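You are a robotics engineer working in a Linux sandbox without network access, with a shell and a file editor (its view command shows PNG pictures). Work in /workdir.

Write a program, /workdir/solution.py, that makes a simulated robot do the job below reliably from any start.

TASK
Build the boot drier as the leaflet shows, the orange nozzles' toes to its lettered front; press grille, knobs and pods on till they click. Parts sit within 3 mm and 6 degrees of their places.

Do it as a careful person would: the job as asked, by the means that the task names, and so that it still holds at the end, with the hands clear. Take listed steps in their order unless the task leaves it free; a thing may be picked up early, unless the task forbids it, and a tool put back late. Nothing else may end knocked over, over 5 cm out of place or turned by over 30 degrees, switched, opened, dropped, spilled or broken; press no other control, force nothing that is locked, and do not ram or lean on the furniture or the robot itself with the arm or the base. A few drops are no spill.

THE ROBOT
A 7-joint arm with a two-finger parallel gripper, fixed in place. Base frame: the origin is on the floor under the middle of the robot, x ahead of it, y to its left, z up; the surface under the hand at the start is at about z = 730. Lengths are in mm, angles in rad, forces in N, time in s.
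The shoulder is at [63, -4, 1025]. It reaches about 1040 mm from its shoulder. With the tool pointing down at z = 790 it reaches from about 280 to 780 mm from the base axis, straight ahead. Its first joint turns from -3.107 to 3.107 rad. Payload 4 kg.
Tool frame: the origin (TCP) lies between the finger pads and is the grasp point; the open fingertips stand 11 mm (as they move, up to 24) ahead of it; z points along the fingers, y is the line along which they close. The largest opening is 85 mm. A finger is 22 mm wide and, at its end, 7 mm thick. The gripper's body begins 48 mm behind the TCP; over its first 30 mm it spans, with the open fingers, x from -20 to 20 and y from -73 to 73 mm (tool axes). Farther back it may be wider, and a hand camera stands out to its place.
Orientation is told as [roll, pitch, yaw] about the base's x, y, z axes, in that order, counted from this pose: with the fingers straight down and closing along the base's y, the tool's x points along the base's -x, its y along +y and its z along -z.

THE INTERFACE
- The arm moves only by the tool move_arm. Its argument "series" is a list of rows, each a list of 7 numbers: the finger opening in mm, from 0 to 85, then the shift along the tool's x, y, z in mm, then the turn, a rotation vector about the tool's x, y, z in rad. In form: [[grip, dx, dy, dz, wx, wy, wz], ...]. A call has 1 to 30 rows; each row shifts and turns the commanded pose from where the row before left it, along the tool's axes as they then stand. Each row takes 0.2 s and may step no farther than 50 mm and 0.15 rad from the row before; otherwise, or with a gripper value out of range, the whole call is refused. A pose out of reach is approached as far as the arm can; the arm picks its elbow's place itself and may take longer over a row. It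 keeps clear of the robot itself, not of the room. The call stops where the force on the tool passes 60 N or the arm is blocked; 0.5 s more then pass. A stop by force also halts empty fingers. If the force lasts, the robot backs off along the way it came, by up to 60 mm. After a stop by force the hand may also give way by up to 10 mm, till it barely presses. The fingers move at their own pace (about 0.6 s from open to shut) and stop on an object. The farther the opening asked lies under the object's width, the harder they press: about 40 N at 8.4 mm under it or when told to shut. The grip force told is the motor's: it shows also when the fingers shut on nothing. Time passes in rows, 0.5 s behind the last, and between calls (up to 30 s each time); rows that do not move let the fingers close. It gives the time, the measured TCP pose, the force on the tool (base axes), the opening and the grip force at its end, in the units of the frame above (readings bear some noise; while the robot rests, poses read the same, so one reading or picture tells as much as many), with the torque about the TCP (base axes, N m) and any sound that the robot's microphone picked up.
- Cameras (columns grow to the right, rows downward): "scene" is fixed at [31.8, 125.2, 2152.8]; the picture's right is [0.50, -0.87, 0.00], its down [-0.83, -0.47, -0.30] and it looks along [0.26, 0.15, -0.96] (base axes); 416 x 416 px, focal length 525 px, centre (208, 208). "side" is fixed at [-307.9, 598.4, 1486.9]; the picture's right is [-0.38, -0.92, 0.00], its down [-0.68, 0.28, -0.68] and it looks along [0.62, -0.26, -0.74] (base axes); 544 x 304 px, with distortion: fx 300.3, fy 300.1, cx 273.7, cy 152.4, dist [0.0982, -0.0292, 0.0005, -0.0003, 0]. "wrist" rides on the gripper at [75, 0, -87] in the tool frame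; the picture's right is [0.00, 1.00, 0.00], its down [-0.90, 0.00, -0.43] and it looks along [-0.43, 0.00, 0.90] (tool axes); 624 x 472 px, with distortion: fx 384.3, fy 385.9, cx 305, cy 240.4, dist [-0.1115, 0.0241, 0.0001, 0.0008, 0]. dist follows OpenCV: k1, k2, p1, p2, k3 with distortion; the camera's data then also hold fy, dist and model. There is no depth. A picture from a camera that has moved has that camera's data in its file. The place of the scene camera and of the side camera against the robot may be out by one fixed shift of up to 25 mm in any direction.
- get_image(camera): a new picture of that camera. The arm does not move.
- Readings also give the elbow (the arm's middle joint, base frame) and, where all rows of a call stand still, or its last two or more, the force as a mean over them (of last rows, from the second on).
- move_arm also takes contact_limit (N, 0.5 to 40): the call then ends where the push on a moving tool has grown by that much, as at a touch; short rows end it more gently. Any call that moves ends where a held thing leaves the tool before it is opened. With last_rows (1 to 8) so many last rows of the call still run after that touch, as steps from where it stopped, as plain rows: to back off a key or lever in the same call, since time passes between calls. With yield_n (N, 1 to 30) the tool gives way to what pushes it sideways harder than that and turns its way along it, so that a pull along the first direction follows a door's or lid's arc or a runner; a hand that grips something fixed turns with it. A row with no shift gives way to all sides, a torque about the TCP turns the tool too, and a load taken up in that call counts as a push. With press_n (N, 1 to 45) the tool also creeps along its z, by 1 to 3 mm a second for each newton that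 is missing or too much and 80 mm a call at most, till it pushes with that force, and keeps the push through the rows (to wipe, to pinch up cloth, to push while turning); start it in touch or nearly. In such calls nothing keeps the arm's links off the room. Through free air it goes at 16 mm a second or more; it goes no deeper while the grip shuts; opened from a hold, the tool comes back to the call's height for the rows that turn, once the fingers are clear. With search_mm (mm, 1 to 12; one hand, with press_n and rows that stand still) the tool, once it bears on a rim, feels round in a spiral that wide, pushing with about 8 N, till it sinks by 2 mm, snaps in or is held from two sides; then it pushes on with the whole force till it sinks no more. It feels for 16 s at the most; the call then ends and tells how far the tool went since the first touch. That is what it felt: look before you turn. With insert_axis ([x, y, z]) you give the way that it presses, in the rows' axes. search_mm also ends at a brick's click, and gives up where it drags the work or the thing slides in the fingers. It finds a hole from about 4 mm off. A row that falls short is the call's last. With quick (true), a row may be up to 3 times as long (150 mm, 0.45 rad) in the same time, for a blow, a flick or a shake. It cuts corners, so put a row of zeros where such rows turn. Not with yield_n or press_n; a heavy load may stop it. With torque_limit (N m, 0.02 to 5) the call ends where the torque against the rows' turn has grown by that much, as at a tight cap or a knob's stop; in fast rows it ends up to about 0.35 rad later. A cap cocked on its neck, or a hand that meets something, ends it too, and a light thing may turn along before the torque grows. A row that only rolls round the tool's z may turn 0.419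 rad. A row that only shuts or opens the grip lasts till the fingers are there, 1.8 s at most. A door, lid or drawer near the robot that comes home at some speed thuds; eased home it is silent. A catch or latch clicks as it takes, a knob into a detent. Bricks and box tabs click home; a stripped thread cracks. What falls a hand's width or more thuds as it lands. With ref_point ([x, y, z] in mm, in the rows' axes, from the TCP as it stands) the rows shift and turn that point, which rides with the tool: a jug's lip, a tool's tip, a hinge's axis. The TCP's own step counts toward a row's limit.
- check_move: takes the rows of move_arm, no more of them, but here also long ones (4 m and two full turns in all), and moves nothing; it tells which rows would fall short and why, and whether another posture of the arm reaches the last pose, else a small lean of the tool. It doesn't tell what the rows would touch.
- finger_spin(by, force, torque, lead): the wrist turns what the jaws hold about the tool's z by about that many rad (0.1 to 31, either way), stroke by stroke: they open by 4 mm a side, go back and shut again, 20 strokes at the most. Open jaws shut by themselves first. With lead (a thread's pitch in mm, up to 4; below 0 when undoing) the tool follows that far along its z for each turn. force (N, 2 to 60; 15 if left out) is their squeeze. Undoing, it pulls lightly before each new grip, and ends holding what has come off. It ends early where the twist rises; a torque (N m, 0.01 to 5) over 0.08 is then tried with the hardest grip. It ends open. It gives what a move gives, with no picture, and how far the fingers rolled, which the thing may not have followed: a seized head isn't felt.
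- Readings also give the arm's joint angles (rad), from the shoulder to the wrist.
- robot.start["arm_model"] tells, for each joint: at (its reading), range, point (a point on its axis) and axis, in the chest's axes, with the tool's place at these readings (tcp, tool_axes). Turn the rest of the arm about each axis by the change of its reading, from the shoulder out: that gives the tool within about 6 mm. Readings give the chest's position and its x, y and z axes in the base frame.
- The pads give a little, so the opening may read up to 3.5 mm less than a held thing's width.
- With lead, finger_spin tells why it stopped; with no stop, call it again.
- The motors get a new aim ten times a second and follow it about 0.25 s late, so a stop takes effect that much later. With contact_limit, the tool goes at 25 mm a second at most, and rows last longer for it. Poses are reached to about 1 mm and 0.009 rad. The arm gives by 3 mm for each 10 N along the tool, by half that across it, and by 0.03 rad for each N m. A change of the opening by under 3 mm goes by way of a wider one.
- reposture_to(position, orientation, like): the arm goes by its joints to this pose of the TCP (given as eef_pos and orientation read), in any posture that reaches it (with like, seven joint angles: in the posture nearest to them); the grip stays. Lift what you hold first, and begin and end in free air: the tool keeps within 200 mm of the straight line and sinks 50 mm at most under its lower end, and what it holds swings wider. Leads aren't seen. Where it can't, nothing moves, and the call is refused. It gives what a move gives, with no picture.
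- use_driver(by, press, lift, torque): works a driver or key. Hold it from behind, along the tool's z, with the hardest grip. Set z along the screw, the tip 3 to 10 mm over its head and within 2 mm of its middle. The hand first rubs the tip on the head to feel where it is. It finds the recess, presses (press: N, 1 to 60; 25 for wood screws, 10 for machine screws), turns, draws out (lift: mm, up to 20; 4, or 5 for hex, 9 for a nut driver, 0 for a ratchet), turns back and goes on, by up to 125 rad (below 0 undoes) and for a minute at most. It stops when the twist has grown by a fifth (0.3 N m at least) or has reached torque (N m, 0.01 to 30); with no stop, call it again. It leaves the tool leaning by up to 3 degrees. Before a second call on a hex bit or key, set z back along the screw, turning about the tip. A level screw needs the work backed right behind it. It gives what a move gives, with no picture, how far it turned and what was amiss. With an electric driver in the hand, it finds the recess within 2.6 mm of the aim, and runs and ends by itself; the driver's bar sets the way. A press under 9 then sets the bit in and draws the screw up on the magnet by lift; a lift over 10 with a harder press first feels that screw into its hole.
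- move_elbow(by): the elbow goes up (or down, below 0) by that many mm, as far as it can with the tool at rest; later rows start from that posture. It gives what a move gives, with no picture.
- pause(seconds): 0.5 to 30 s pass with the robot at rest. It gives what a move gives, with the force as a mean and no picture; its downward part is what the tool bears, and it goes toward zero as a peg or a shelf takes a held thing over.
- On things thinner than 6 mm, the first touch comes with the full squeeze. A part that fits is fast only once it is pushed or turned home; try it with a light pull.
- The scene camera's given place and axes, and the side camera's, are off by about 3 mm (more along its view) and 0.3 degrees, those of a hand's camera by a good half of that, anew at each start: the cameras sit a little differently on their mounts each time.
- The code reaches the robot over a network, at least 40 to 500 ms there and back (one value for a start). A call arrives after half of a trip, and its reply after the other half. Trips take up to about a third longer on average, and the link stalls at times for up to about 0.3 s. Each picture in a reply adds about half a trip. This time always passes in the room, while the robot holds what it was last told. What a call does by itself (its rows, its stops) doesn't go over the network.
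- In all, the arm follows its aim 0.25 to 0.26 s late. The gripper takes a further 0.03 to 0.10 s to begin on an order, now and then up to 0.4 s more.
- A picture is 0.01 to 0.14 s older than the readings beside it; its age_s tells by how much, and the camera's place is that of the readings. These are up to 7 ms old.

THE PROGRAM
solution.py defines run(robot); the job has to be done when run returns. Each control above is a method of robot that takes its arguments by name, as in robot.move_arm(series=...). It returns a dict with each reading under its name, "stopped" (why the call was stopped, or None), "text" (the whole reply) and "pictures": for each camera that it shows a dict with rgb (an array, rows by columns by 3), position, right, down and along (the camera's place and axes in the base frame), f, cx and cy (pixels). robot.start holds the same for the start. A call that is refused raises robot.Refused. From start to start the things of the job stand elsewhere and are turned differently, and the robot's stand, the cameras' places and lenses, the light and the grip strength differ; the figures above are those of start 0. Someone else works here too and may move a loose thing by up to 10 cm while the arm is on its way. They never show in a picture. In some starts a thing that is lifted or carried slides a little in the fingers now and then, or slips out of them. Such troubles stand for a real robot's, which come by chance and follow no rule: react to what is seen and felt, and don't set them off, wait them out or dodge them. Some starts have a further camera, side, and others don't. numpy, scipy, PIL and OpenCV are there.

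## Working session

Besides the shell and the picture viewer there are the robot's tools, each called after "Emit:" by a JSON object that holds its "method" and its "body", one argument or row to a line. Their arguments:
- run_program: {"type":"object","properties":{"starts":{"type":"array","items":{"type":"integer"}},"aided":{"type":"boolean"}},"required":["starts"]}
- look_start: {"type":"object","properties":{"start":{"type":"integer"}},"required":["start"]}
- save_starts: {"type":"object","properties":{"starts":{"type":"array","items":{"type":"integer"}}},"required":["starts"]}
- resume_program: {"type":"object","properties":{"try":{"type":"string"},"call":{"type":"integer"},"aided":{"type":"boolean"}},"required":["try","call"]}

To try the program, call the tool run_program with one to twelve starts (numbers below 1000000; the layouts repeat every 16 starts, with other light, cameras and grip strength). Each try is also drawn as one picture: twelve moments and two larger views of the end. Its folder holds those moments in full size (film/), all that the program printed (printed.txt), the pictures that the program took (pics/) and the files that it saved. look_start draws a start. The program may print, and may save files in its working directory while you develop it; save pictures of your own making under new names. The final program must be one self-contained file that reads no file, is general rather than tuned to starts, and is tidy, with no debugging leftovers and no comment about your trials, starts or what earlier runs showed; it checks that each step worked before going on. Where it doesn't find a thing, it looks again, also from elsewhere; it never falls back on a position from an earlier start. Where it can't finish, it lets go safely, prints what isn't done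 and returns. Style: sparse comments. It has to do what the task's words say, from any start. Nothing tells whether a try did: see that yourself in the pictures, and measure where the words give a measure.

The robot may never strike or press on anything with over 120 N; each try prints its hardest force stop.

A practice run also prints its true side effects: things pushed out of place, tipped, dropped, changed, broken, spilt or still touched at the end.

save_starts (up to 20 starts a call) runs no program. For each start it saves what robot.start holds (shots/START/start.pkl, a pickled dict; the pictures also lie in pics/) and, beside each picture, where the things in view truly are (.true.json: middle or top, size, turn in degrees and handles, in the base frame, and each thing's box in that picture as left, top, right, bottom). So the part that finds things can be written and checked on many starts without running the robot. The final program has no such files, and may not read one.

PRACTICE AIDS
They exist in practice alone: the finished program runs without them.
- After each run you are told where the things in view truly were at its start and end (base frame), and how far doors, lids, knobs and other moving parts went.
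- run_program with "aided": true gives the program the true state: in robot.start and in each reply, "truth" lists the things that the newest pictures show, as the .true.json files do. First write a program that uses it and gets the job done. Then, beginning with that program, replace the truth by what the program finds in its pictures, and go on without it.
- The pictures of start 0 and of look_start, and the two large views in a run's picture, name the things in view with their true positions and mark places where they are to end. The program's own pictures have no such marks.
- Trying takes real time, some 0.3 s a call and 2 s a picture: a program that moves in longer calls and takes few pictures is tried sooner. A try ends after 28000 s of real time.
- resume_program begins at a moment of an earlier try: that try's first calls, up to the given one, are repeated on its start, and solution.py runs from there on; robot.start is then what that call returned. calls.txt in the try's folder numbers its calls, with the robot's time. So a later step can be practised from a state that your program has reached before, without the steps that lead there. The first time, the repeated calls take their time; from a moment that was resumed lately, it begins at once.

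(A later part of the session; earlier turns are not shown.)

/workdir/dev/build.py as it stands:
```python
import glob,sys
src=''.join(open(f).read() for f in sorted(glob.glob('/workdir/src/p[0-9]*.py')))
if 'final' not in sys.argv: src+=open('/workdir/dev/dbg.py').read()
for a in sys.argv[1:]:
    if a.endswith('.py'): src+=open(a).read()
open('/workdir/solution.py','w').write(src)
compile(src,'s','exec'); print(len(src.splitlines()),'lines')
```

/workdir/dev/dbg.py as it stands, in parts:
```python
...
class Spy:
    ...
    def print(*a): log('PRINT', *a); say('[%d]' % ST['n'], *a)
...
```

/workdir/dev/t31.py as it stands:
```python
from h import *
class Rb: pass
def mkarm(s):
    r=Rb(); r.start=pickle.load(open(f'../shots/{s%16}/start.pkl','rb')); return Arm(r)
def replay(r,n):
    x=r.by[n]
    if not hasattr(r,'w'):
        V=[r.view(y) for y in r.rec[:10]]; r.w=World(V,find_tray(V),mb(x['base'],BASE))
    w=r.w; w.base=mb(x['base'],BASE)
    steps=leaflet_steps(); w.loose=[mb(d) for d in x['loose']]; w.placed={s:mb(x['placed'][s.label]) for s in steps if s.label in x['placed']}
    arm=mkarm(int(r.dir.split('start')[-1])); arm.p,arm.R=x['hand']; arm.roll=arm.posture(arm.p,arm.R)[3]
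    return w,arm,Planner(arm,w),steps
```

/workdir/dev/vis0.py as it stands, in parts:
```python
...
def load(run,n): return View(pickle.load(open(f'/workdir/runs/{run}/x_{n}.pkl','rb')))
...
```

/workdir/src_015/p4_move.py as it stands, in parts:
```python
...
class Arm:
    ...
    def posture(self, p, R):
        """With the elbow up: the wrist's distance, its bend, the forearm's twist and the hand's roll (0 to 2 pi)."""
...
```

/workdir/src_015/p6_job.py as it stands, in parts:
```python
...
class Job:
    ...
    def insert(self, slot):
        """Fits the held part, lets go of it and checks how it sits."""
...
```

Emit:
{"method": "run_program", "body": {
  "starts": [38,39,40,41,42,43,44,45,46,47]
}}

```text
start 38: the program ran to its end; ended at 848 s after 540 calls; force stops 0; side effects: none; picture: runs/015_start38/film.png
truly, at the start (base frame, mm): black riser pipe middle [334.0, 601.0, 789.0], turned -45.0 degrees; drip cup middle [188.0, 412.0, 750.0], turned -158.0 degrees; black riser pipe middle [235.0, 700.0, 789.0], turned -45.0 degrees; drip cup middle [53.0, 513.0, 750.0], turned -45.0 degrees; grey extension pipe middle [266.0, 527.0, 779.0], turned 37.0 degrees; boot nozzle middle [138.0, 607.0, 775.0], turned -45.0 degrees; cone nozzle middle [226.0, 586.0, 783.0], turned -45.0 degrees; black riser pipe middle [757.0, 137.0, 789.0], turned -21.0 degrees; drip cup middle [337.0, 212.0, 750.0], turned -164.0 degrees; black riser pipe middle [503.0, 100.0, 789.0], turned -57.0 degrees; drip cup middle [561.0, 62.0, 750.0], turned 140.0 degrees; grey extension pipe middle [846.0, 107.0, 767.0], turned -6.0 degrees; boot nozzle middle [747.0, 27.0, 763.0], turned -124.0 degrees; cone nozzle middle [689.0, 111.0, 783.0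], turned -94.0 degrees; air filter middle [231.0, 477.0, 751.0], turned 83.0 degrees; scent pod middle [252.0, 360.0, 758.0], turned 50.0 degrees
truly, at the end (base frame, mm): black riser pipe middle [448.0, 469.0, 844.0], turned -127.0 degrees; drip cup middle [546.0, 370.0, 831.0], turned 15.0 degrees; black riser pipe middle [527.0, 259.0, 844.0], turned 23.0 degrees; drip cup middle [526.0, 259.0, 831.0], turned 83.0 degrees; grey extension pipe middle [448.0, 470.0, 909.0], turned 165.0 degrees; boot nozzle middle [439.0, 462.0, 960.0], turned -45.0 degrees; cone nozzle middle [337.0, 449.0, 913.0], turned 128.0 degrees; black riser pipe middle [336.0, 449.0, 844.0], turned -179.0 degrees; drip cup middle [448.0, 470.0, 831.0], turned 54.0 degrees; black riser pipe middle [546.0, 370.0, 844.0], turned -154.0 degrees; drip cup middle [336.0, 449.0, 831.0], turned 13.0 degrees; grey extension pipe middle [547.0, 370.0, 909.0], turned 144.0 degrees; boot nozzle middle [538.0, 361.0, 960.0], turned -45.0 degrees; cone nozzle middle [526.0, 259.0, 913.0], turned 94.0 degrees; air filter middle [464.0, 386.0, 806.0], turned 179.0 degrees; scent pod middle [399.0, 527.0, 813.0], turned -123.0 degrees
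[540] The boot drier is built.
calls 540 sim 848 cpu 33

start 39: the program ran to its end; ended at 974 s after 628 calls; force stops 0; side effects: none; picture: runs/015_start39/film.png
truly, at the start (base frame, mm): black riser pipe middle [204.0, 443.0, 789.0], turned 120.0 degrees; drip cup middle [264.0, 368.0, 750.0], turned -140.0 degrees; black riser pipe middle [301.0, 650.0, 789.0], turned 34.0 degrees; drip cup middle [53.0, 583.0, 750.0], turned -45.0 degrees; grey extension pipe middle [284.0, 721.0, 779.0], turned -45.0 degrees; boot nozzle middle [138.0, 678.0, 775.0], turned -45.0 degrees; cone nozzle middle [226.0, 657.0, 783.0], turned -45.0 degrees; black riser pipe middle [472.0, 158.0, 789.0], turned -128.0 degrees; drip cup middle [357.0, 285.0, 750.0], turned 11.0 degrees; black riser pipe middle [826.0, 154.0, 777.0], turned -42.0 degrees; drip cup middle [570.0, 154.0, 750.0], turned -51.0 degrees; grey extension pipe middle [851.0, 317.0, 749.0], turned -45.0 degrees; boot nozzle middle [740.0, 80.0, 763.0], turned -89.0 degrees; cone nozzle middle [646.0, 219.0, 783.0], turned 120.0 degrees; air filter middle [199.0, 523.0, 751.0], turned 138.0 degrees; scent pod middle [275.0, 607.0, 758.0], turned -45.0 degrees
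truly, at the end (base frame, mm): black riser pipe middle [546.0, 441.0, 844.0], turned -38.0 degrees; drip cup middle [546.0, 441.0, 831.0], turned 48.0 degrees; black riser pipe middle [448.0, 539.0, 844.0], turned -139.0 degrees; drip cup middle [527.0, 330.0, 831.0], turned 83.0 degrees; grey extension pipe middle [448.0, 539.0, 909.0], turned -172.0 degrees; boot nozzle middle [439.0, 530.0, 960.0], turned -45.0 degrees; cone nozzle middle [527.0, 330.0, 913.0], turned 83.0 degrees; black riser pipe middle [527.0, 329.0, 844.0], turned 75.0 degrees; drip cup middle [447.0, 539.0, 831.0], turned -162.0 degrees; black riser pipe middle [336.0, 520.0, 844.0], turned -80.0 degrees; drip cup middle [336.0, 520.0, 831.0], turned 167.0 degrees; grey extension pipe middle [546.0, 442.0, 909.0], turned -53.0 degrees; boot nozzle middle [537.0, 433.0, 960.0], turned -45.0 degrees; cone nozzle middle [336.0, 520.0, 913.0], turned -22.0 degrees; air filter middle [463.0, 457.0, 806.0], turned -177.0 degrees; scent pod middle [605.0, 392.0, 813.0], turned 23.0 degrees
[628] The boot drier is built.
calls 628 sim 974 cpu 57

start 40: the program ran to its end; ended at 972 s after 629 calls; force stops 0; side effects: none; picture: runs/015_start40/film.png
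truly, at the start (base frame, mm): black riser pipe middle [298.0, 636.0, 789.0], turned -45.0 degrees; drip cup middle [103.0, 400.0, 750.0], turned 114.0 degrees; black riser pipe middle [199.0, 735.0, 789.0], turned -45.0 degrees; drip cup middle [18.0, 548.0, 750.0], turned -45.0 degrees; grey extension pipe middle [252.0, 565.0, 779.0], turned -35.0 degrees; boot nozzle middle [103.0, 642.0, 775.0], turned -45.0 degrees; cone nozzle middle [190.0, 622.0, 783.0], turned -45.0 degrees; black riser pipe middle [590.0, 247.0, 789.0], turned 122.0 degrees; drip cup middle [334.0, 195.0, 750.0], turned -135.0 degrees; black riser pipe middle [785.0, 115.0, 777.0], turned 101.0 degrees; drip cup middle [524.0, 52.0, 750.0], turned 90.0 degrees; grey extension pipe middle [833.0, 262.0, 748.0], turned 142.0 degrees; boot nozzle middle [650.0, 96.0, 775.0], turned -45.0 degrees; cone nozzle middle [629.0, 183.0, 783.0], turned -45.0 degrees; air filter middle [196.0, 456.0, 751.0], turned 140.0 degrees; scent pod middle [311.0, 352.0, 758.0], turned -114.0 degrees
truly, at the end (base frame, mm): black riser pipe middle [511.0, 405.0, 844.0], turned 158.0 degrees; drip cup middle [511.0, 406.0, 831.0], turned -60.0 degrees; black riser pipe middle [300.0, 484.0, 844.0], turned 173.0 degrees; drip cup middle [491.0, 294.0, 831.0], turned 82.0 degrees; grey extension pipe middle [412.0, 504.0, 909.0], turned 122.0 degrees; boot nozzle middle [502.0, 396.0, 960.0], turned -45.0 degrees; cone nozzle middle [492.0, 294.0, 913.0], turned 83.0 degrees; black riser pipe middle [412.0, 504.0, 844.0], turned -37.0 degrees; drip cup middle [412.0, 504.0, 831.0], turned 7.0 degrees; black riser pipe middle [492.0, 294.0, 844.0], turned -162.0 degrees; drip cup middle [299.0, 485.0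, 831.0], turned -37.0 degrees; grey extension pipe middle [510.0, 405.0, 909.0], turned 22.0 degrees; boot nozzle middle [403.0, 494.0, 960.0], turned -45.0 degrees; cone nozzle middle [300.0, 485.0, 913.0], turned 172.0 degrees; air filter middle [428.0, 420.0, 806.0], turned 163.0 degrees; scent pod middle [364.0, 562.0, 813.0], turned 126.0 degrees
[629] The boot drier is built.
calls 629 sim 972 cpu 58

start 41: the program ran to its end; ended at 817 s after 556 calls; force stops 0; side effects: none; picture: runs/015_start41/film.png
truly, at the start (base frame, mm): black riser pipe middle [168.0, 482.0, 789.0], turned 41.0 degrees; drip cup middle [226.0, 627.0, 750.0], turned 146.0 degrees; black riser pipe middle [164.0, 771.0, 789.0], turned -45.0 degrees; drip cup middle [-18.0, 583.0, 750.0], turned -45.0 degrees; grey extension pipe middle [214.0, 721.0, 779.0], turned -45.0 degrees; boot nozzle middle [68.0, 678.0, 775.0], turned -45.0 degrees; cone nozzle middle [155.0, 657.0, 783.0], turned -45.0 degrees; black riser pipe middle [726.0, 268.0, 789.0], turned -100.0 degrees; drip cup middle [248.0, 322.0, 750.0], turned 69.0 degrees; black riser pipe middle [513.0, 66.0, 789.0], turned 123.0 degrees; drip cup middle [742.0, 138.0, 738.0], turned -9.0 degrees; grey extension pipe middle [690.0, 351.0, 767.0], turned -6.0 degrees; boot nozzle middle [614.0, 131.0, 775.0], turned -45.0 degrees; cone nozzle middle [592.0, 227.0, 783.0], turned 166.0 degrees; air filter middle [140.0, 549.0, 751.0], turned -45.0 degrees; scent pod middle [214.0, 418.0, 758.0], turned -42.0 degrees
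truly, at the end (base frame, mm): black riser pipe middle [377.0, 540.0, 844.0], turned -162.0 degrees; drip cup middle [476.0, 442.0, 831.0], turned -26.0 degrees; black riser pipe middle [265.0, 520.0, 844.0], turned -157.0 degrees; drip cup middle [265.0, 520.0, 831.0], turned 128.0 degrees; grey extension pipe middle [476.0, 442.0, 909.0], turned 38.0 degrees; boot nozzle middle [369.0, 532.0, 960.0], turned -45.0 degrees; cone nozzle middle [456.0, 330.0, 913.0], turned 53.0 degrees; black riser pipe middle [476.0, 441.0, 844.0], turned -2.0 degrees; drip cup middle [377.0, 540.0, 831.0], turned -134.0 degrees; black riser pipe middle [456.0, 329.0, 844.0], turned -50.0 degrees; drip cup middle [456.0, 330.0, 831.0], turned 162.0 degrees; grey extension pipe middle [378.0, 540.0, 909.0], turned -112.0 degrees; boot nozzle middle [468.0, 434.0, 960.0], turned -45.0 degrees; cone nozzle middle [264.0, 520.0, 913.0], turned 9.0 degrees; air filter middle [392.0, 456.0, 806.0], turned -52.0 degrees; scent pod middle [329.0, 598.0, 813.0], turned -177.0 degrees
[556] The boot drier is built.
calls 556 sim 816 cpu 36

start 42: the program ran to its end; ended at 1135 s after 692 calls; force stops 0; side effects: none; picture: runs/015_start42/film.png
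truly, at the start (base frame, mm): black riser pipe middle [333.0, 261.0, 789.0], turned 178.0 degrees; drip cup middle [330.0, 121.0, 750.0], turned -60.0 degrees; black riser pipe middle [611.0, 479.0, 789.0], turned -90.0 degrees; drip cup middle [350.0, 475.0, 750.0], turned -90.0 degrees; grey extension pipe middle [611.0, 409.0, 779.0], turned -90.0 degrees; boot nozzle middle [477.0, 482.0, 775.0], turned -90.0 degrees; cone nozzle middle [524.0, 405.0, 783.0], turned -90.0 degrees; black riser pipe middle [731.0, -168.0, 748.0], turned 86.0 degrees; drip cup middle [388.0, -376.0, 738.0], turned 99.0 degrees; black riser pipe middle [408.0, -155.0, 789.0], turned 14.0 degrees; drip cup middle [315.0, -77.0, 750.0], turned -81.0 degrees; grey extension pipe middle [472.0, -436.0, 749.0], turned 174.0 degrees; boot nozzle middle [489.0, -279.0, 775.0], turned 83.0 degrees; cone nozzle middle [524.0, -215.0, 783.0], turned -90.0 degrees; air filter middle [544.0, 339.0, 751.0], turned 166.0 degrees; scent pod middle [411.0, 254.0, 758.0], turned -35.0 degrees
truly, at the end (base frame, mm): black riser pipe middle [598.0, 166.0, 844.0], turned 32.0 degrees; drip cup middle [599.0, 166.0, 831.0], turned 155.0 degrees; black riser pipe middle [505.0, 230.0, 844.0], turned 158.0 degrees; drip cup middle [505.0, 230.0, 831.0], turned 83.0 degrees; grey extension pipe middle [598.0, 165.0, 909.0], turned 90.0 degrees; boot nozzle middle [587.0, 26.0, 960.0], turned -90.0 degrees; cone nozzle middle [506.0, 230.0, 913.0], turned 68.0 degrees; black riser pipe middle [505.0, -40.0, 844.0], turned 18.0 degrees; drip cup middle [506.0, -39.0, 831.0], turned -89.0 degrees; black riser pipe middle [598.0, 26.0, 844.0], turned -144.0 degrees; drip cup middle [599.0, 26.0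, 831.0], turned 45.0 degrees; grey extension pipe middle [599.0, 25.0, 909.0], turned -141.0 degrees; boot nozzle middle [587.0, 165.0, 960.0], turned -90.0 degrees; cone nozzle middle [505.0, -39.0, 913.0], turned 98.0 degrees; air filter middle [550.0, 95.0, 806.0], turned -119.0 degrees; scent pod middle [605.0, 240.0, 813.0], turned -170.0 degrees
[692] The boot drier is built.
calls 692 sim 1134 cpu 64

start 43: the program ran to its end; ended at 827 s after 530 calls; force stops 0; side effects: none; picture: runs/015_start43/film.png
truly, at the start (base frame, mm): black riser pipe middle [474.0, 360.0, 789.0], turned 85.0 degrees; drip cup middle [350.0, 27.0, 750.0], turned -159.0 degrees; black riser pipe middle [611.0, 499.0, 789.0], turned -90.0 degrees; drip cup middle [350.0, 495.0, 750.0], turned -90.0 degrees; grey extension pipe middle [611.0, 429.0, 779.0], turned -90.0 degrees; boot nozzle middle [477.0, 501.0, 775.0], turned -90.0 degrees; cone nozzle middle [524.0, 425.0, 783.0], turned -90.0 degrees; black riser pipe middle [604.0, -362.0, 777.0], turned 12.0 degrees; drip cup middle [609.0, -240.0, 750.0], turned -17.0 degrees; black riser pipe middle [469.0, -363.0, 777.0], turned -21.0 degrees; drip cup middle [378.0, -211.0, 750.0], turned -22.0 degrees; grey extension pipe middle [665.0, -363.0, 767.0], turned 165.0 degrees; boot nozzle middle [477.0, -271.0, 775.0], turned -90.0 degrees; cone nozzle middle [524.0, -195.0, 783.0], turned -90.0 degrees; air filter middle [352.0, 250.0, 751.0], turned 27.0 degrees; scent pod middle [556.0, 335.0, 758.0], turned 25.0 degrees
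truly, at the end (base frame, mm): black riser pipe middle [598.0, 185.0, 844.0], turned -65.0 degrees; drip cup middle [597.0, 185.0, 831.0], turned 74.0 degrees; black riser pipe middle [598.0, 45.0, 844.0], turned -23.0 degrees; drip cup middle [505.0, -20.0, 831.0], turned 43.0 degrees; grey extension pipe middle [597.0, 185.0, 909.0], turned 75.0 degrees; boot nozzle middle [585.0, 45.0, 960.0], turned -90.0 degrees; cone nozzle middle [505.0, -19.0, 913.0], turned 23.0 degrees; black riser pipe middle [505.0, 250.0, 844.0], turned -101.0 degrees; drip cup middle [599.0, 45.0, 831.0], turned -174.0 degrees; black riser pipe middle [505.0, -20.0, 844.0], turned 166.0 degrees; drip cup middle [505.0, 250.0, 831.0], turned -109.0 degrees; grey extension pipe middle [598.0, 45.0, 909.0], turned 90.0 degrees; boot nozzle middle [585.0, 185.0, 960.0], turned -90.0 degrees; cone nozzle middle [505.0, 249.0, 913.0], turned 113.0 degrees; air filter middle [550.0, 115.0, 806.0], turned 5.0 degrees; scent pod middle [605.0, 260.0, 813.0], turned -65.0 degrees
[530] The boot drier is built.
calls 530 sim 827 cpu 34

start 44: the program ran to its end; ended at 864 s after 580 calls; force stops 0; side effects: none; picture: runs/015_start44/film.png
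truly, at the start (base frame, mm): black riser pipe middle [633.0, 335.0, 789.0], turned 146.0 degrees; drip cup middle [353.0, 39.0, 750.0], turned 3.0 degrees; black riser pipe middle [611.0, 479.0, 789.0], turned -90.0 degrees; drip cup middle [378.0, 253.0, 750.0], turned 93.0 degrees; grey extension pipe middle [611.0, 409.0, 779.0], turned -90.0 degrees; boot nozzle middle [477.0, 481.0, 775.0], turned -90.0 degrees; cone nozzle middle [524.0, 405.0, 783.0], turned -90.0 degrees; black riser pipe middle [628.0, -157.0, 789.0], turned -165.0 degrees; drip cup middle [305.0, -189.0, 750.0], turned -114.0 degrees; black riser pipe middle [584.0, -256.0, 789.0], turned 88.0 degrees; drip cup middle [493.0, -288.0, 750.0], turned -80.0 degrees; grey extension pipe middle [341.0, -35.0, 779.0], turned -59.0 degrees; boot nozzle middle [464.0, -387.0, 763.0], turned -62.0 degrees; cone nozzle middle [524.0, -215.0, 783.0], turned -90.0 degrees; air filter middle [416.0, 329.0, 751.0], turned 135.0 degrees; scent pod middle [348.0, 114.0, 758.0], turned -176.0 degrees
truly, at the end (base frame, mm): black riser pipe middle [598.0, 165.0, 844.0], turned 26.0 degrees; drip cup middle [599.0, 166.0, 831.0], turned -140.0 degrees; black riser pipe middle [505.0, -40.0, 844.0], turned -67.0 degrees; drip cup middle [597.0, 26.0, 831.0], turned -80.0 degrees; grey extension pipe middle [597.0, 25.0, 909.0], turned 102.0 degrees; boot nozzle middle [586.0, 166.0, 960.0], turned -90.0 degrees; cone nozzle middle [506.0, 230.0, 913.0], turned 68.0 degrees; black riser pipe middle [598.0, 25.0, 844.0], turned 37.0 degrees; drip cup middle [506.0, 230.0, 831.0], turned -145.0 degrees; black riser pipe middle [506.0, 230.0, 844.0], turned -35.0 degrees; drip cup middle [505.0,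 -39.0, 831.0], turned 93.0 degrees; grey extension pipe middle [598.0, 166.0, 909.0], turned 166.0 degrees; boot nozzle middle [585.0, 26.0, 960.0], turned -90.0 degrees; cone nozzle middle [505.0, -39.0, 913.0], turned 98.0 degrees; air filter middle [550.0, 96.0, 806.0], turned -172.0 degrees; scent pod middle [605.0, 240.0, 813.0], turned -7.0 degrees
[100] left pod: the pod is not where it was
[580] The boot drier is built.
calls 580 sim 864 cpu 37

start 45: the program ran to its end; ended at 1096 s after 683 calls; force stops 0; side effects: none; picture: runs/015_start45/film.png
truly, at the start (base frame, mm): black riser pipe middle [310.0, 613.0, 789.0], turned 60.0 degrees; drip cup middle [180.0, 427.0, 750.0], turned -141.0 degrees; black riser pipe middle [199.0, 735.0, 789.0], turned -45.0 degrees; drip cup middle [18.0, 548.0, 750.0], turned -45.0 degrees; grey extension pipe middle [257.0, 407.0, 779.0], turned -140.0 degrees; boot nozzle middle [103.0, 642.0, 775.0], turned -45.0 degrees; cone nozzle middle [190.0, 622.0, 783.0], turned -45.0 degrees; black riser pipe middle [467.0, 65.0, 789.0], turned 131.0 degrees; drip cup middle [550.0, 216.0, 750.0], turned -154.0 degrees; black riser pipe middle [820.0, 235.0, 777.0], turned -28.0 degrees; drip cup middle [544.0, 38.0, 750.0], turned 81.0 degrees; grey extension pipe middle [646.0, 93.0, 779.0], turned -38.0 degrees; boot nozzle middle [732.0, 153.0, 775.0], turned 144.0 degrees; cone nozzle middle [688.0, 214.0, 783.0], turned 33.0 degrees; air filter middle [218.0, 524.0, 751.0], turned -163.0 degrees; scent pod middle [275.0, 576.0, 758.0], turned 125.0 degrees
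truly, at the end (base frame, mm): black riser pipe middle [413.0, 504.0, 844.0], turned -82.0 degrees; drip cup middle [511.0, 406.0, 831.0], turned 32.0 degrees; black riser pipe middle [301.0, 485.0, 844.0], turned -173.0 degrees; drip cup middle [492.0, 294.0, 831.0], turned 82.0 degrees; grey extension pipe middle [413.0, 504.0, 909.0], turned -43.0 degrees; boot nozzle middle [404.0, 497.0, 960.0], turned -46.0 degrees; cone nozzle middle [301.0, 485.0, 913.0], turned 112.0 degrees; black riser pipe middle [511.0, 405.0, 844.0], turned 35.0 degrees; drip cup middle [413.0, 504.0, 831.0], turned 168.0 degrees; black riser pipe middle [491.0, 294.0, 844.0], turned 70.0 degrees; drip cup middle [301.0, 485.0, 831.0], turned -46.0 degrees; grey extension pipe middle [511.0, 405.0, 909.0], turned 139.0 degrees; boot nozzle middle [502.0, 397.0, 960.0], turned -46.0 degrees; cone nozzle middle [491.0, 295.0, 913.0], turned -156.0 degrees; air filter middle [428.0, 421.0, 806.0], turned -50.0 degrees; scent pod middle [364.0, 562.0, 813.0], turned 35.0 degrees
[452] right extension: the extension is not where it was
[683] The boot drier is built.
calls 683 sim 1096 cpu 52

start 46: the program ran to its end; ended at 1102 s after 766 calls; force stops 0; side effects: airer knob0 on the floor; picture: runs/015_start46/film.png
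truly, at the start (base frame, mm): black riser pipe middle [611.0, 239.0, 789.0], turned -90.0 degrees; drip cup middle [340.0, 50.0, 750.0], turned -1.0 degrees; black riser pipe middle [611.0, 379.0, 789.0], turned -90.0 degrees; drip cup middle [325.0, 127.0, 750.0], turned 94.0 degrees; grey extension pipe middle [611.0, 309.0, 779.0], turned -90.0 degrees; boot nozzle middle [477.0, 382.0, 775.0], turned -90.0 degrees; cone nozzle middle [524.0, 305.0, 783.0], turned -90.0 degrees; black riser pipe middle [422.0, -31.0, 789.0], turned -109.0 degrees; drip cup middle [382.0, -166.0, 750.0], turned 28.0 degrees; black riser pipe middle [394.0, -482.0, 777.0], turned -167.0 degrees; drip cup middle [309.0, -476.0, 738.0], turned -90.0 degrees; grey extension pipe middle [464.0, -314.0, 779.0], turned 116.0 degrees; boot nozzle middle [573.0, -469.0, 763.0], turned 106.0 degrees; cone nozzle middle [547.0, -322.0, 783.0], turned 63.0 degrees; air filter middle [425.0, 171.0, 751.0], turned 77.0 degrees; scent pod middle [542.0, 252.0, 758.0], turned -163.0 degrees
truly, at the end (base frame, mm): black riser pipe middle [611.0, 239.0, 789.0], turned -90.0 degrees; drip cup middle [340.0, 50.0, 750.0], turned -1.0 degrees; black riser pipe middle [611.0, 379.0, 789.0], turned -90.0 degrees; drip cup middle [325.0, 127.0, 750.0], turned 94.0 degrees; grey extension pipe middle [611.0, 309.0, 779.0], turned -90.0 degrees; boot nozzle middle [477.0, 382.0, 775.0], turned -90.0 degrees; cone nozzle middle [524.0, 305.0, 783.0], turned -90.0 degrees; black riser pipe middle [422.0, -31.0, 789.0], turned -109.0 degrees; drip cup middle [382.0, -166.0, 750.0], turned 28.0 degrees; black riser pipe middle [394.0, -482.0, 777.0], turned -167.0 degrees; drip cup middle [309.0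, -476.0, 738.0], turned -90.0 degrees; grey extension pipe middle [464.0, -314.0, 779.0], turned 116.0 degrees; boot nozzle middle [573.0, -469.0, 763.0], turned 106.0 degrees; cone nozzle middle [547.0, -322.0, 783.0], turned 63.0 degrees; air filter middle [425.0, 171.0, 751.0], turned 77.0 degrees; scent pod middle [542.0, 252.0, 758.0], turned -163.0 degrees
[75] red knob: it slipped out of the fingers
[169] red knob: no red knob is to be seen
[263] red knob: no red knob is to be seen
[358] red knob: no red knob is to be seen
[454] red knob: no red knob is to be seen
[548] red knob: no red knob is to be seen
[645] red knob: no red knob is to be seen
[716] red knob: the arm fell short
[724] red knob: the arm fell short
[732] red knob: the arm fell short
[740] red knob: the arm fell short
[748] red knob: the arm fell short
[756] red knob: the arm fell short
[764] red knob: the arm fell short
[764] Stopped: too many setbacks
[766] Not done: red knob, filter, left pod, right pod, grille, rear left riser, rear right riser, front left riser, front right riser, rear left cup, rear right cup, front left cup, front right cup, left extension, right extension, left cone, right cone, left boot, right boot.
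calls 766 sim 1102 cpu 34

start 47: the program ran to its end; ended at 1300 s after 709 calls; force stops 0; side effects: none; picture: runs/015_start47/film.png
truly, at the start (base frame, mm): black riser pipe middle [585.0, 319.0, 789.0], turned -134.0 degrees; drip cup middle [304.0, 57.0, 750.0], turned 136.0 degrees; black riser pipe middle [561.0, 479.0, 789.0], turned -90.0 degrees; drip cup middle [300.0, 475.0, 750.0], turned -90.0 degrees; grey extension pipe middle [561.0, 409.0, 779.0], turned -90.0 degrees; boot nozzle middle [427.0, 482.0, 775.0], turned -90.0 degrees; cone nozzle middle [477.0, 307.0, 783.0], turned 89.0 degrees; black riser pipe middle [691.0, -252.0, 748.0], turned 93.0 degrees; drip cup middle [278.0, -101.0, 750.0], turned -119.0 degrees; black riser pipe middle [529.0, -370.0, 777.0], turned 97.0 degrees; drip cup middle [328.0, -300.0, 750.0], turned 96.0 degrees; grey extension pipe middle [645.0, -171.0, 767.0], turned -86.0 degrees; boot nozzle middle [450.0, -371.0, 763.0], turned 168.0 degrees; cone nozzle middle [474.0, -215.0, 783.0], turned -90.0 degrees; air filter middle [285.0, 210.0, 751.0], turned -22.0 degrees; scent pod middle [352.0, 313.0, 758.0], turned 91.0 degrees
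truly, at the end (base frame, mm): black riser pipe middle [547.0, 165.0, 844.0], turned -14.0 degrees; drip cup middle [547.0, 164.0, 831.0], turned 8.0 degrees; black riser pipe middle [548.0, 25.0, 844.0], turned 83.0 degrees; drip cup middle [454.0, 230.0, 831.0], turned 88.0 degrees; grey extension pipe middle [549.0, 24.0, 909.0], turned 98.0 degrees; boot nozzle middle [535.0, 164.0, 960.0], turned -90.0 degrees; cone nozzle middle [455.0, 230.0, 913.0], turned -82.0 degrees; black riser pipe middle [455.0, -40.0, 844.0], turned -8.0 degrees; drip cup middle [548.0, 24.0, 831.0], turned 8.0 degrees; black riser pipe middle [454.0, 230.0, 844.0], turned -24.0 degrees; drip cup middle [455.0, -41.0, 831.0], turned -107.0 degrees; grey extension pipe middle [547.0, 164.0, 909.0], turned 118.0 degrees; boot nozzle middle [537.0, 24.0, 960.0], turned -90.0 degrees; cone nozzle middle [455.0, -40.0, 913.0], turned 82.0 degrees; air filter middle [499.0, 95.0, 806.0], turned 31.0 degrees; scent pod middle [555.0, 240.0, 813.0], turned -33.0 degrees
[709] The boot drier is built.
calls 709 sim 1300 cpu 67
```

```bash
cd /workdir; head -24 runs/015_start46/log.txt | cut -c1-330; tail -12 runs/015_start46/log.txt | cut -c1-200; cat dev/sim_out.txt | tail -8 | cut -c1-200
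```

```text
31 51s stock 20 of 20 []
31 51s bearings eye [ 0.66  1.22 -1.53  2.62  3.76 -1.09] bias [0.83 0.16 0.01] base  p[550.8  -4.  797.8] lean0.0 yaw-89.9 sc0.00
31 51s == blue knob
31 51s  plan blue knob p[ 589.2 -234.4  742.8] lean0.0 yaw0.0 sc1.00 tilt0 beta0 op 46 roll1.5 
34 61s  sight d [ 0.3 -0.9 -0. ] sc0.87
41 70s  hold [ 0.02  0.   27.59] vs plan [ 0.02  0.   -1.29] vs seen [0.47 0.88 0.  ] rot [ 0.3 -0.  -0.2] sc0.73
45 80s  track d [ 0.  0. -0.] rot [ 0. -0.  0.] sc0.73
49 85s    . {'contact_limit': 6.0} [492.2, -52.3, 825.1] F [0.2, -0.8, -0.6] op 27.6 snap stopped in row 4: the force on the tool changed by as much as was asked; the commanded pose now lies on the ro 
49 85s  low [ 0.5  0.8 19.7] [-0.2 -0.6 14.6] [-0.4 -0.5 16. ] [ 0.  -0.1 -0.3]! lean0.5
49 85s  home True [ 0.  -0.1 -0.3] snap
53 88s  placed vs held [-0.18  0.23  0.33] vs seat [-0.14  0.18  0.  ] sc0.73 
53 88s == red knob
62 102s  examine red knob p[311.9 218.8 742.8] lean0.0 yaw0.0 sc1.00 -> red knob p[311.3 218.1 742.7] lean0.0 yaw0.0 sc1.00
62 102s  plan red knob p[311.3 218.1 742.7] lean0.0 yaw0.0 sc1.00 tilt0 beta0 op 46 roll4.3 
65 108s  sight d [-0.1 -0.5  0. ] sc1.00
72 117s  hold [-0.59 -0.13 29.04] vs plan [-0.59 -0.13  0.16] vs seen [-0.4  -0.75 -0.  ] rot [-0.  -0.1 -0.3] sc0.74
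74 123s    . {} [394.9, 164.8, 878.0] F [0.0, -0.1, 0.4] op 0.1 thud, thud, thud stopped in row 14: the held thing left the tool; the commanded pose is now the measured one 
75 124s PRINT red knob: it slipped out of the fingers
76 125s  SURVEY
106 176s  base 10 views as is d [0. 0. 0.] yaw 0.00 sc0.60
106 176s  base 10 views fit d [0.1 0.2 0. ] yaw -0.03 sc0.60
106 176s  onpost red knob 10 views d [ 0.8 -0.1 13.5] lean0.1 misfit4.52 sc0.12
106 176s  COMB
169 248s stock 18 of 19 []
725 1036s  SURVEY
732 1048s PRINT red knob: the arm fell short
733 1048s  SURVEY
740 1060s PRINT red knob: the arm fell short
741 1061s  SURVEY
748 1072s PRINT red knob: the arm fell short
749 1073s  SURVEY
756 1084s PRINT red knob: the arm fell short
757 1085s  SURVEY
764 1097s PRINT red knob: the arm fell short
764 1097s PRINT Stopped: too many setbacks
766 1102s PRINT Not done: red knob, filter, left pod, right pod, grille, rear left riser, rear right riser, front left riser, front right riser, rear left cup, rear right cup, front left cup, front ri
224 left cone [ 75. -48.  16.] lean 100 ['drag', 'drag', 'l100 c34 t31', 'l11 c15 t40', 'seat c0 t0']
226 right cone [-75. -11.  16.] lean 100 ['move extension', 'move cup', 'l100 c30 t30', 'l11 c16 t40', 'seat c0 t0']
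253 rear right cup [92. -6.  8.] lean 180 ['l180 c37 t0', 'l90 c28 t45', 'l34 c12 t22', 'seat c0 t0']
263 left cone [206.  -5. -39.] lean 100 ['drag', 'l100 c28 t24', 'l11 c14 t40', 'seat c0 t0']
284 right pod [261. 154. -56.] lean 90 ['drag', 'drag', 'l90 c28 t15', 'l16 c14 t22', 'seat c0 t0']
295 left pod [-163.  100.  -44.] lean 90 ['move riser', 'move extension', 'move pod', 'NONE']
298 front right riser [206.  52. -36.] lean 93 ['drag', 'l93 c30 t15', 'l10 c14 t33', 'seat c0 t0']
{7: 1, 2: 143, 3: 127, 6: 4, 4: 20, 5: 4, 'bad': 1} max 20s [295]
```

View /workdir/runs/015_start46/film.png

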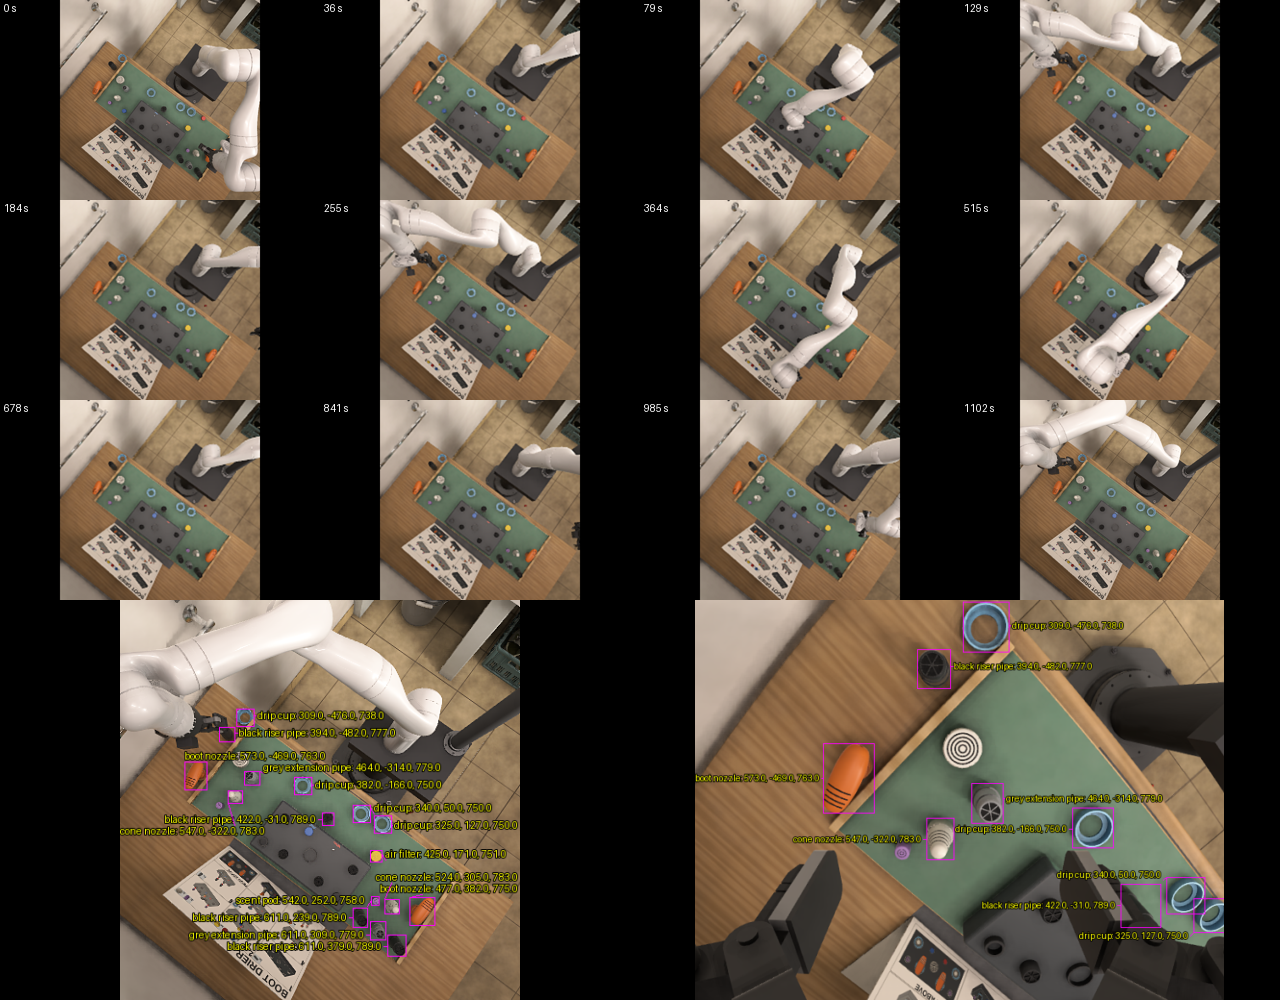

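```bash
cd /workdir; grep -B3 -H "left the tool" runs/*/log.txt | cut -c1-190 | grep -vE "^--" ; for s in 38 39 40 41 42 43 44 45 47; do echo == $s; grep -E "COMB|SURVEY|INSPECT|PRINT|VIA|NO PLAN|DRAG|ROOM|MOVE BASE|home False" runs/015_start$s/log.txt | cut -c1-170; done
```

```text
runs/009_start2/log.txt-694 1310s  sight d [-0.1  1.2  0. ] sc0.59
runs/009_start2/log.txt-701 1323s  hold [-0.97 -0.15 26.28] vs plan [-0.97 -0.15  0.96] vs seen [ 0.06  0.7  -0.01] rot [-0.2  0.   0.4] sc0.76
runs/009_start2/log.txt-702 1325s PRINT front right cup: no clear way
runs/009_start2/log.txt:704 1331s    . {} [589.7, -10.0, 874.2] F [-0.7, 0.6, 0.6] op 0.3 thud stopped in row 10: the held thing left the tool; the commanded pose is now the measured one 
runs/011_start2/log.txt-442 830s  plan cone p[633.6 202.  742.4] lean0.0 yaw0.0 sc0.81 tilt0 beta0 op 57 roll4.6 
runs/011_start2/log.txt-445 836s  sight d [-0.1 -0.1 -0. ] sc0.71
runs/011_start2/log.txt-452 848s  hold [ 0.69  0.28 37.07] vs plan [0.69 0.28 0.34] vs seen [-0.44  0.52  0.  ] rot [-0.4  0.1 -0.1] sc0.84
runs/011_start2/log.txt:454 855s    . {} [546.2, 314.9, 1011.0] F [-1.4, 0.3, 0.8] op 0.1 thud stopped in row 14: the held thing left the tool; the commanded pose is now the measured one 
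runs/011_start3/log.txt-31 42s  plan blue knob p[ 303.8 -465.   730.7] lean0.0 yaw0.0 sc0.85 tilt0 beta0 op 46 roll5.0 
runs/011_start3/log.txt-34 56s  sight d [-0.6 -0.3 -0. ] sc0.70
runs/011_start3/log.txt-41 67s  hold [-0.56  0.17 29.27] vs plan [-0.56  0.17  0.38] vs seen [-0.19  0.19 -0.  ] rot [-0.1 -0.4  0.1] sc0.71
runs/011_start3/log.txt:43 74s    . {} [488.7, -164.1, 878.0] F [1.5, 4.3, 0.1] op 0.0  stopped in row 15: the held thing left the tool; the commanded pose is now the measured one 
runs/015_start46/log.txt-62 102s  plan red knob p[311.3 218.1 742.7] lean0.0 yaw0.0 sc1.00 tilt0 beta0 op 46 roll4.3 
runs/015_start46/log.txt-65 108s  sight d [-0.1 -0.5  0. ] sc1.00
runs/015_start46/log.txt-72 117s  hold [-0.59 -0.13 29.04] vs plan [-0.59 -0.13  0.16] vs seen [-0.4  -0.75 -0.  ] rot [-0.  -0.1 -0.3] sc0.74
runs/015_start46/log.txt:74 123s    . {} [394.9, 164.8, 878.0] F [0.0, -0.1, 0.4] op 0.1 thud, thud, thud stopped in row 14: the held thing left the tool; the commanded pose is now the measu
== 38
508 804s  SURVEY
540 848s PRINT The boot drier is built.
== 39
426 645s  plan extension p[824.5 291.5 752.1] lean94.9 yaw135.3 sc0.99 tilt33 beta128 op 52.6 roll0.7 VIA extension p[512.5 140.6 764.7] lean95.7 yaw-60.0 sc0.00
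455 706s  plan extension p[516.8 140.4 762.8] lean94.2 yaw-149.3 sc0.95 tilt49 beta45 op 52.6 roll0.5 VIA extension p[514.8 126.5 746.2] lean12.4 yaw150.0 sc0.00
596 933s  SURVEY
628 974s PRINT The boot drier is built.
== 40
429 656s  plan extension p[807.7 232.3 750.5] lean94.0 yaw138.3 sc1.00 tilt26 beta120 op 52.6 roll3.9 VIA extension p[494.8 100.1 765. ] lean95.7 yaw60.0 sc0.00
457 711s  plan extension p[495.2 102.  762.5] lean93.6 yaw141.0 sc0.94 tilt26 beta68 op 52.6 roll3.6 VIA extension p[527.3  41.4 746.5] lean12.4 yaw90.0 sc0.00
597 928s  SURVEY
629 972s PRINT The boot drier is built.
== 41
328 475s  INSPECT rear right cup
524 776s  SURVEY
556 816s PRINT The boot drier is built.
== 42
246 362s  plan riser p[ 683.  -169.4  750.8] lean93.5 yaw92.7 sc0.95 tilt11 beta105 op 57 roll3.5 VIA riser p[343.6 332.  763.6] lean92.9 yaw-0.0 sc0.00
274 416s  plan riser p[343.5 330.4 762.3] lean92.5 yaw-84.5 sc0.95 tilt25 beta68 op 52.6 roll2.7 VIA riser p[366.9 359.2 746. ] lean10.0 yaw120.0 sc0.00
488 782s  plan extension p[ 475.5 -398.   752.1] lean94.8 yaw-4.2 sc0.99 tilt3 beta98 op 52.6 roll5.4 VIA extension p[ 332.3 -300.3  765.3] lean95.7 yaw-120.0 sc0.00
517 846s  plan extension p[ 331.1 -300.5  763.1] lean94.1 yaw159.7 sc0.95 tilt27 beta68 op 52.6 roll0.6 VIA extension p[ 355.  -261.   746.7] lean12.4 yaw-120.0 sc0.00
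660 1089s  SURVEY
692 1134s PRINT The boot drier is built.
== 43
498 780s  SURVEY
530 827s PRINT The boot drier is built.
== 44
100 134s PRINT left pod: the pod is not where it was
101 135s  SURVEY
548 821s  SURVEY
580 864s PRINT The boot drier is built.
== 45
40 64s  plan blue knob p[353.2 126.  742.6] lean87.0 yaw-52.0 sc0.76 tilt19 beta75 op 46 roll5.0 VIA blue knob p[402.7 224.3 748.3] lean25.8 yaw-30.0 sc0.00
452 715s PRINT right extension: the extension is not where it was
453 716s  SURVEY
493 783s  plan extension p[615.4 167.1 764. ] lean94.8 yaw174.7 sc0.90 tilt31 beta68 op 57 roll3.6 VIA extension p[575.8  88.9 746.5] lean12.4 yaw90.0 sc0.00
651 1051s  SURVEY
683 1096s PRINT The boot drier is built.
== 47
129 223s  plan pod p[ 268.9 -374.   740.5] lean89.8 yaw4.5 sc1.00 tilt8 beta98 op 40 roll2.5 VIA pod p[368.  338.1 753.1] lean90.0 yaw-60.0 sc0.00
159 288s  plan pod p[369.5 339.3 752.5] lean91.2 yaw28.4 sc0.94 tilt39 beta52 op 40 roll3.7 VIA pod p[376.3 354.1 744.7] lean15.5 yaw150.0 sc0.00
329 599s  plan riser p[ 642.1 -252.8  749.7] lean92.1 yaw91.2 sc0.90 tilt5 beta98 op 52.6 roll3.6 VIA riser p[383.7 310.9 763.1] lean92.9 yaw120.0 sc0.00
359 664s  plan riser p[384.3 312.8 760.6] lean92.0 yaw-154.7 sc0.87 tilt55 beta38 op 52.6 roll0.5 VIA riser p[368.3 352.  745.5] lean10.0 yaw180.0 sc0.00
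677 1246s  SURVEY
709 1300s PRINT The boot drier is built.
```

```bash
cd /workdir; sed -n 712,742p runs/015_start46/calls.txt | cut -c1-160 | head -20; grep -B6 -A8 "not where it was" runs/015_start44/log.txt runs/015_start45/log.txt -h | cut -c1-180
```

```text
712 1017.2 s get_image
713 1019.3 s move_arm
714 1020.3 s pause
715 1020.4 s get_image
716 1021.6 s move_arm
717 1022.6 s pause
718 1027.4 s move_arm
719 1028.5 s pause
720 1028.5 s get_image
721 1031.9 s move_arm
722 1033.0 s pause
723 1033.0 s get_image
724 1034.8 s move_arm
725 1035.9 s pause
726 1039.8 s move_arm
727 1040.9 s pause
728 1041.0 s get_image
729 1044.4 s move_arm
730 1045.4 s pause
731 1045.5 s get_image
93 126s  low [ 0.   0.2 16.2] [-0.7  0.2 14.4] [-0.2  0.1 11.4] [0.3 0.4 0.1]! lean0.2
93 126s  home True [0.3 0.4 0.1] 
97 130s  placed vs held [ 0.38  0.14 -0.09] vs seat [0.73 0.53 0.  ] sc0.82 
97 130s == left pod
97 130s  plan pod p[349.6 115.1 742.3] lean0.0 yaw-0.0 sc0.82 tilt0 beta0 op 40 roll3.0 
100 134s  sight d [ 0. -0. -0.] sc0.00
100 134s PRINT left pod: the pod is not where it was
101 135s  SURVEY
131 174s  onpost filter 10 views d [-0.4  0.6 -1.2] lean0.5 misfit0.45 sc1.00
131 174s  onpost left pod 10 views d [-0.  -0.6  0.7] lean1.4 misfit0.39 sc0.00
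131 174s  onpost right pod 10 views d [-0.1 -1.2  0. ] lean1.2 misfit0.45 sc0.00
131 174s stock 17 of 17 []
131 174s == left pod
131 174s  plan pod p[335.8 187.9 742.3] lean0.0 yaw-0.0 sc0.82 tilt0 beta0 op 40 roll4.4 
134 183s  sight d [-0.6  0.  -0. ] sc0.89
--
445 704s  low [ 0.5  0.3 27.2] [-0.9 -0.2 24.6] [-0.1  0.1 21.3] [-0.4 -0.1  0. ] lean0.3
445 704s  home True [-0.4 -0.1  0. ] 
449 709s  placed vs held [-0.09  0.01 -0.01] vs seat [-0.47 -0.08 -0.  ] sc0.83 
449 709s == right extension
449 709s  plan extension p[645.8  94.3 742.3] lean0.0 yaw-0.0 sc0.93 tilt0 beta0 op 52.6 roll1.1 
452 715s  sight d [-0.1  0.1  0. ] sc0.00
452 715s PRINT right extension: the extension is not where it was
453 716s  SURVEY
483 755s  onpost left extension 10 views d [-0.6  0.1 -0.4] lean0.2 misfit0.25 sc0.95
483 755s  onpost rear right cup 10 views d [-0.   1.2  0.3] lean1.1 misfit0.37 sc0.99
483 755s  onpost front left cup 10 views d [-0.3  0.5  0.2] lean0.1 misfit0.21 sc0.98
483 755s  onpost front right cup 10 views d [0.4 0.5 0.5] lean0.7 misfit0.30 sc0.96
483 755s  onpost right extension 10 views d [-1.9  1.6  2.5] lean1.8 misfit0.97 sc0.23
483 755s stock 5 of 5 ['extension p[615.3 167.6 763.8] lean95.8 yaw172.4 sc0.98']
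483 755s == right extension
```

```bash
cd /workdir; python - <<'E'
import pickle,numpy as np,sys
sys.path.insert(0,'dev')
import os; os.chdir('dev')
from t31 import *
rec=pickle.load(open('../runs/015_start46/rec.pkl','rb')); arm=mkarm(46)
for r in rec:
    if r['n']>680: print(r['n'],r['tag'],r['hand'][0].round(),r['hand'][1][:,2].round(2),np.round(arm.posture(*r['hand']),2))
E
cat > dev/x_probe.py <<'E'

def run(robot):
    print(robot.start['joint angles'], robot.start['eef_pos'], robot.start['orientation'], robot.start['elbow'])
    print(robot.start['text'][:900])
E
python dev/build.py dev/x_probe.py
```

```text
682 take_stock/comb/look_from [301. 278. 911.] [-0.  0. -1.] [416.97   0.86   0.     1.15]
685 take_stock/comb/look_from [289. 115. 906.] [ 0. -0. -1.] [319.3    0.76   0.     1.2 ]
688 take_stock/comb/look_from [281. -47. 909.] [ 0.  0. -1.] [297.39   0.76   0.01   1.77]
691 take_stock/comb/look_from [ 316. -206.  907.] [-0.22 -0.03 -0.98] [421.39   1.02   0.17   1.91]
694 take_stock/comb/look_from [ 291. -373.  912.] [-0.  0. -1.] [482.23   0.96   0.     2.66]
697 take_stock/comb/look_from [ 304. -461.  911.] [-0.15 -0.4  -0.9 ] [474.58   0.74   0.59   1.93]
700 take_stock/comb/look_from [ 524. -480.  910.] [-0.32 -0.28 -0.91] [707.12   1.6    0.42   1.84]
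703 take_stock/comb/look_from [ 511. -365.  908.] [-0.22 -0.03 -0.98] [656.13   1.48   0.15   2.01]
706 take_stock/comb/look_from [ 483. -209.  908.] [-0.  0. -1.] [510.96   1.     0.     2.18]
709 take_stock/comb/look_from [509. -39. 961.] [-0.15 -0.16 -0.98] [551.04   1.32   0.16   1.49]
712 take_stock/comb/look_from [516. 109. 956.] [-0.21 -0.07 -0.98] [585.63   1.43   0.02   1.16]
715 take_stock/comb/look_from [485. 273. 907.] [ 0.  0. -1.] [539.53   1.04   0.     1.13]
720 survey/regain_base/look_from [ 461. -396. 1100.] [-0.1  -0.1  -0.99] [681.49   1.73   0.15   1.51]
723 survey/regain_base/look_from [ 618.   49. 1101.] [ 0.01 -0.15 -0.99] [681.71   1.74   0.15   1.5 ]
728 survey/regain_base/look_from [ 458. -395. 1098.] [-0.1  -0.1  -0.99] [680.04   1.72   0.14   1.51]
731 survey/regain_base/look_from [ 618.   43. 1097.] [ 0.01 -0.15 -0.99] [678.4    1.72   0.15   1.51]
736 survey/regain_base/look_from [ 456. -390. 1101.] [-0.11 -0.11 -0.99] [675.42   1.71   0.15   1.51]
739 survey/regain_base/look_from [ 621.   46. 1102.] [ 0.01 -0.15 -0.99] [682.98   1.74   0.15   1.51]
744 survey/regain_base/look_from [ 455. -399. 1100.] [-0.11 -0.1  -0.99] [682.45   1.74   0.15   1.52]
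747 survey/regain_base/look_from [ 619.   49. 1099.] [ 0.02 -0.15 -0.99] [678.93   1.72   0.15   1.5 ]
752 survey/regain_base/look_from [ 459. -397. 1097.] [-0.11 -0.11 -0.99] [680.6    1.72   0.15   1.52]
755 survey/regain_base/look_from [ 622.   45. 1099.] [ 0.01 -0.15 -0.99] [682.08   1.73   0.15   1.51]
760 survey/regain_base/look_from [ 459. -399. 1096.] [-0.11 -0.1  -0.99] [681.92   1.73   0.15   1.52]
763 survey/regain_base/look_from [ 618.   46. 1102.] [ 0.02 -0.15 -0.99] [679.24   1.72   0.15   1.51]
1908 lines
```

Emit:
{"method": "resume_program", "body": {
  "try": "015_start46",
  "call": 716
}}

```text
start 46: the program ran to its end; ended at 1022 s after 0 calls; force stops 0; side effects: airer knob0 on the floor; picture: runs/016_start46/film.png
truly, at the start (base frame, mm): black riser pipe middle [611.0, 239.0, 789.0], turned -90.0 degrees; drip cup middle [340.0, 50.0, 750.0], turned -1.0 degrees; black riser pipe middle [611.0, 379.0, 789.0], turned -90.0 degrees; drip cup middle [325.0, 127.0, 750.0], turned 94.0 degrees; grey extension pipe middle [611.0, 309.0, 779.0], turned -90.0 degrees; boot nozzle middle [477.0, 382.0, 775.0], turned -90.0 degrees; cone nozzle middle [524.0, 305.0, 783.0], turned -90.0 degrees; black riser pipe middle [422.0, -31.0, 789.0], turned -109.0 degrees; drip cup middle [382.0, -166.0, 750.0], turned 28.0 degrees; black riser pipe middle [394.0, -482.0, 777.0], turned -167.0 degrees; drip cup middle [309.0, -476.0, 738.0], turned -90.0 degrees; grey extension pipe middle [464.0, -314.0, 779.0], turned 116.0 degrees; boot nozzle middle [573.0, -469.0, 763.0], turned 106.0 degrees; cone nozzle middle [547.0, -322.0, 783.0], turned 63.0 degrees; air filter middle [425.0, 171.0, 751.0], turned 77.0 degrees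; scent pod middle [542.0, 252.0, 758.0], turned -163.0 degrees
truly, at the end (base frame, mm): black riser pipe middle [611.0, 239.0, 789.0], turned -90.0 degrees; drip cup middle [340.0, 50.0, 750.0], turned -1.0 degrees; black riser pipe middle [611.0, 379.0, 789.0], turned -90.0 degrees; drip cup middle [325.0, 127.0, 750.0], turned 94.0 degrees; grey extension pipe middle [611.0, 309.0, 779.0], turned -90.0 degrees; boot nozzle middle [477.0, 382.0, 775.0], turned -90.0 degrees; cone nozzle middle [524.0, 305.0, 783.0], turned -90.0 degrees; black riser pipe middle [422.0, -31.0, 789.0], turned -109.0 degrees; drip cup middle [382.0, -166.0, 750.0], turned 28.0 degrees; black riser pipe middle [394.0, -482.0, 777.0], turned -167.0 degrees; drip cup middle [309.0, -476.0, 738.0], turned -90.0 degrees; grey extension pipe middle [464.0, -314.0, 779.0], turned 116.0 degrees; boot nozzle middle [573.0, -469.0, 763.0], turned 106.0 degrees; cone nozzle middle [547.0, -322.0, 783.0], turned 63.0 degrees; air filter middle [425.0, 171.0, 751.0], turned 77.0 degrees; scent pod middle [542.0, 252.0, 758.0], turned -163.0 degrees
[3.06, -1.11, 1.641, 1.487, 1.105, 1.541, -2.81] [489.3, 292.6, 906.0] [0.0, -0.005, 1.716] [433.9, -16.3, 1216.7]
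t: 1021.6
eef_pos: [489.3, 292.6, 906.0]
orientation: [0.0, -0.005, 1.716]
ft_force: [0.2, 0.5, 0.0]
moment: [-0.04, 0.0, -0.01]
opening: 85.4
finger_force: 0.0
joint angles: [3.06, -1.11, 1.641, 1.487, 1.105, 1.541, -2.81]
elbow: [433.9, -16.3, 1216.7]
out of reach, approached as far as the arm can: row 1 (row 1: joint 1 at its end (1 is at the shoulder); short by 11.0 mm and 0.017 rad)
joints allow a turn about the tool's z of: [0.175, -5.934]
chest position: [0.2, -0.1, 1024.7]
chest axes: [[1.0, 0.0, 0.0], [0.0, 1.0, 0.0], [0.0, 0.0, 1.0]]
```

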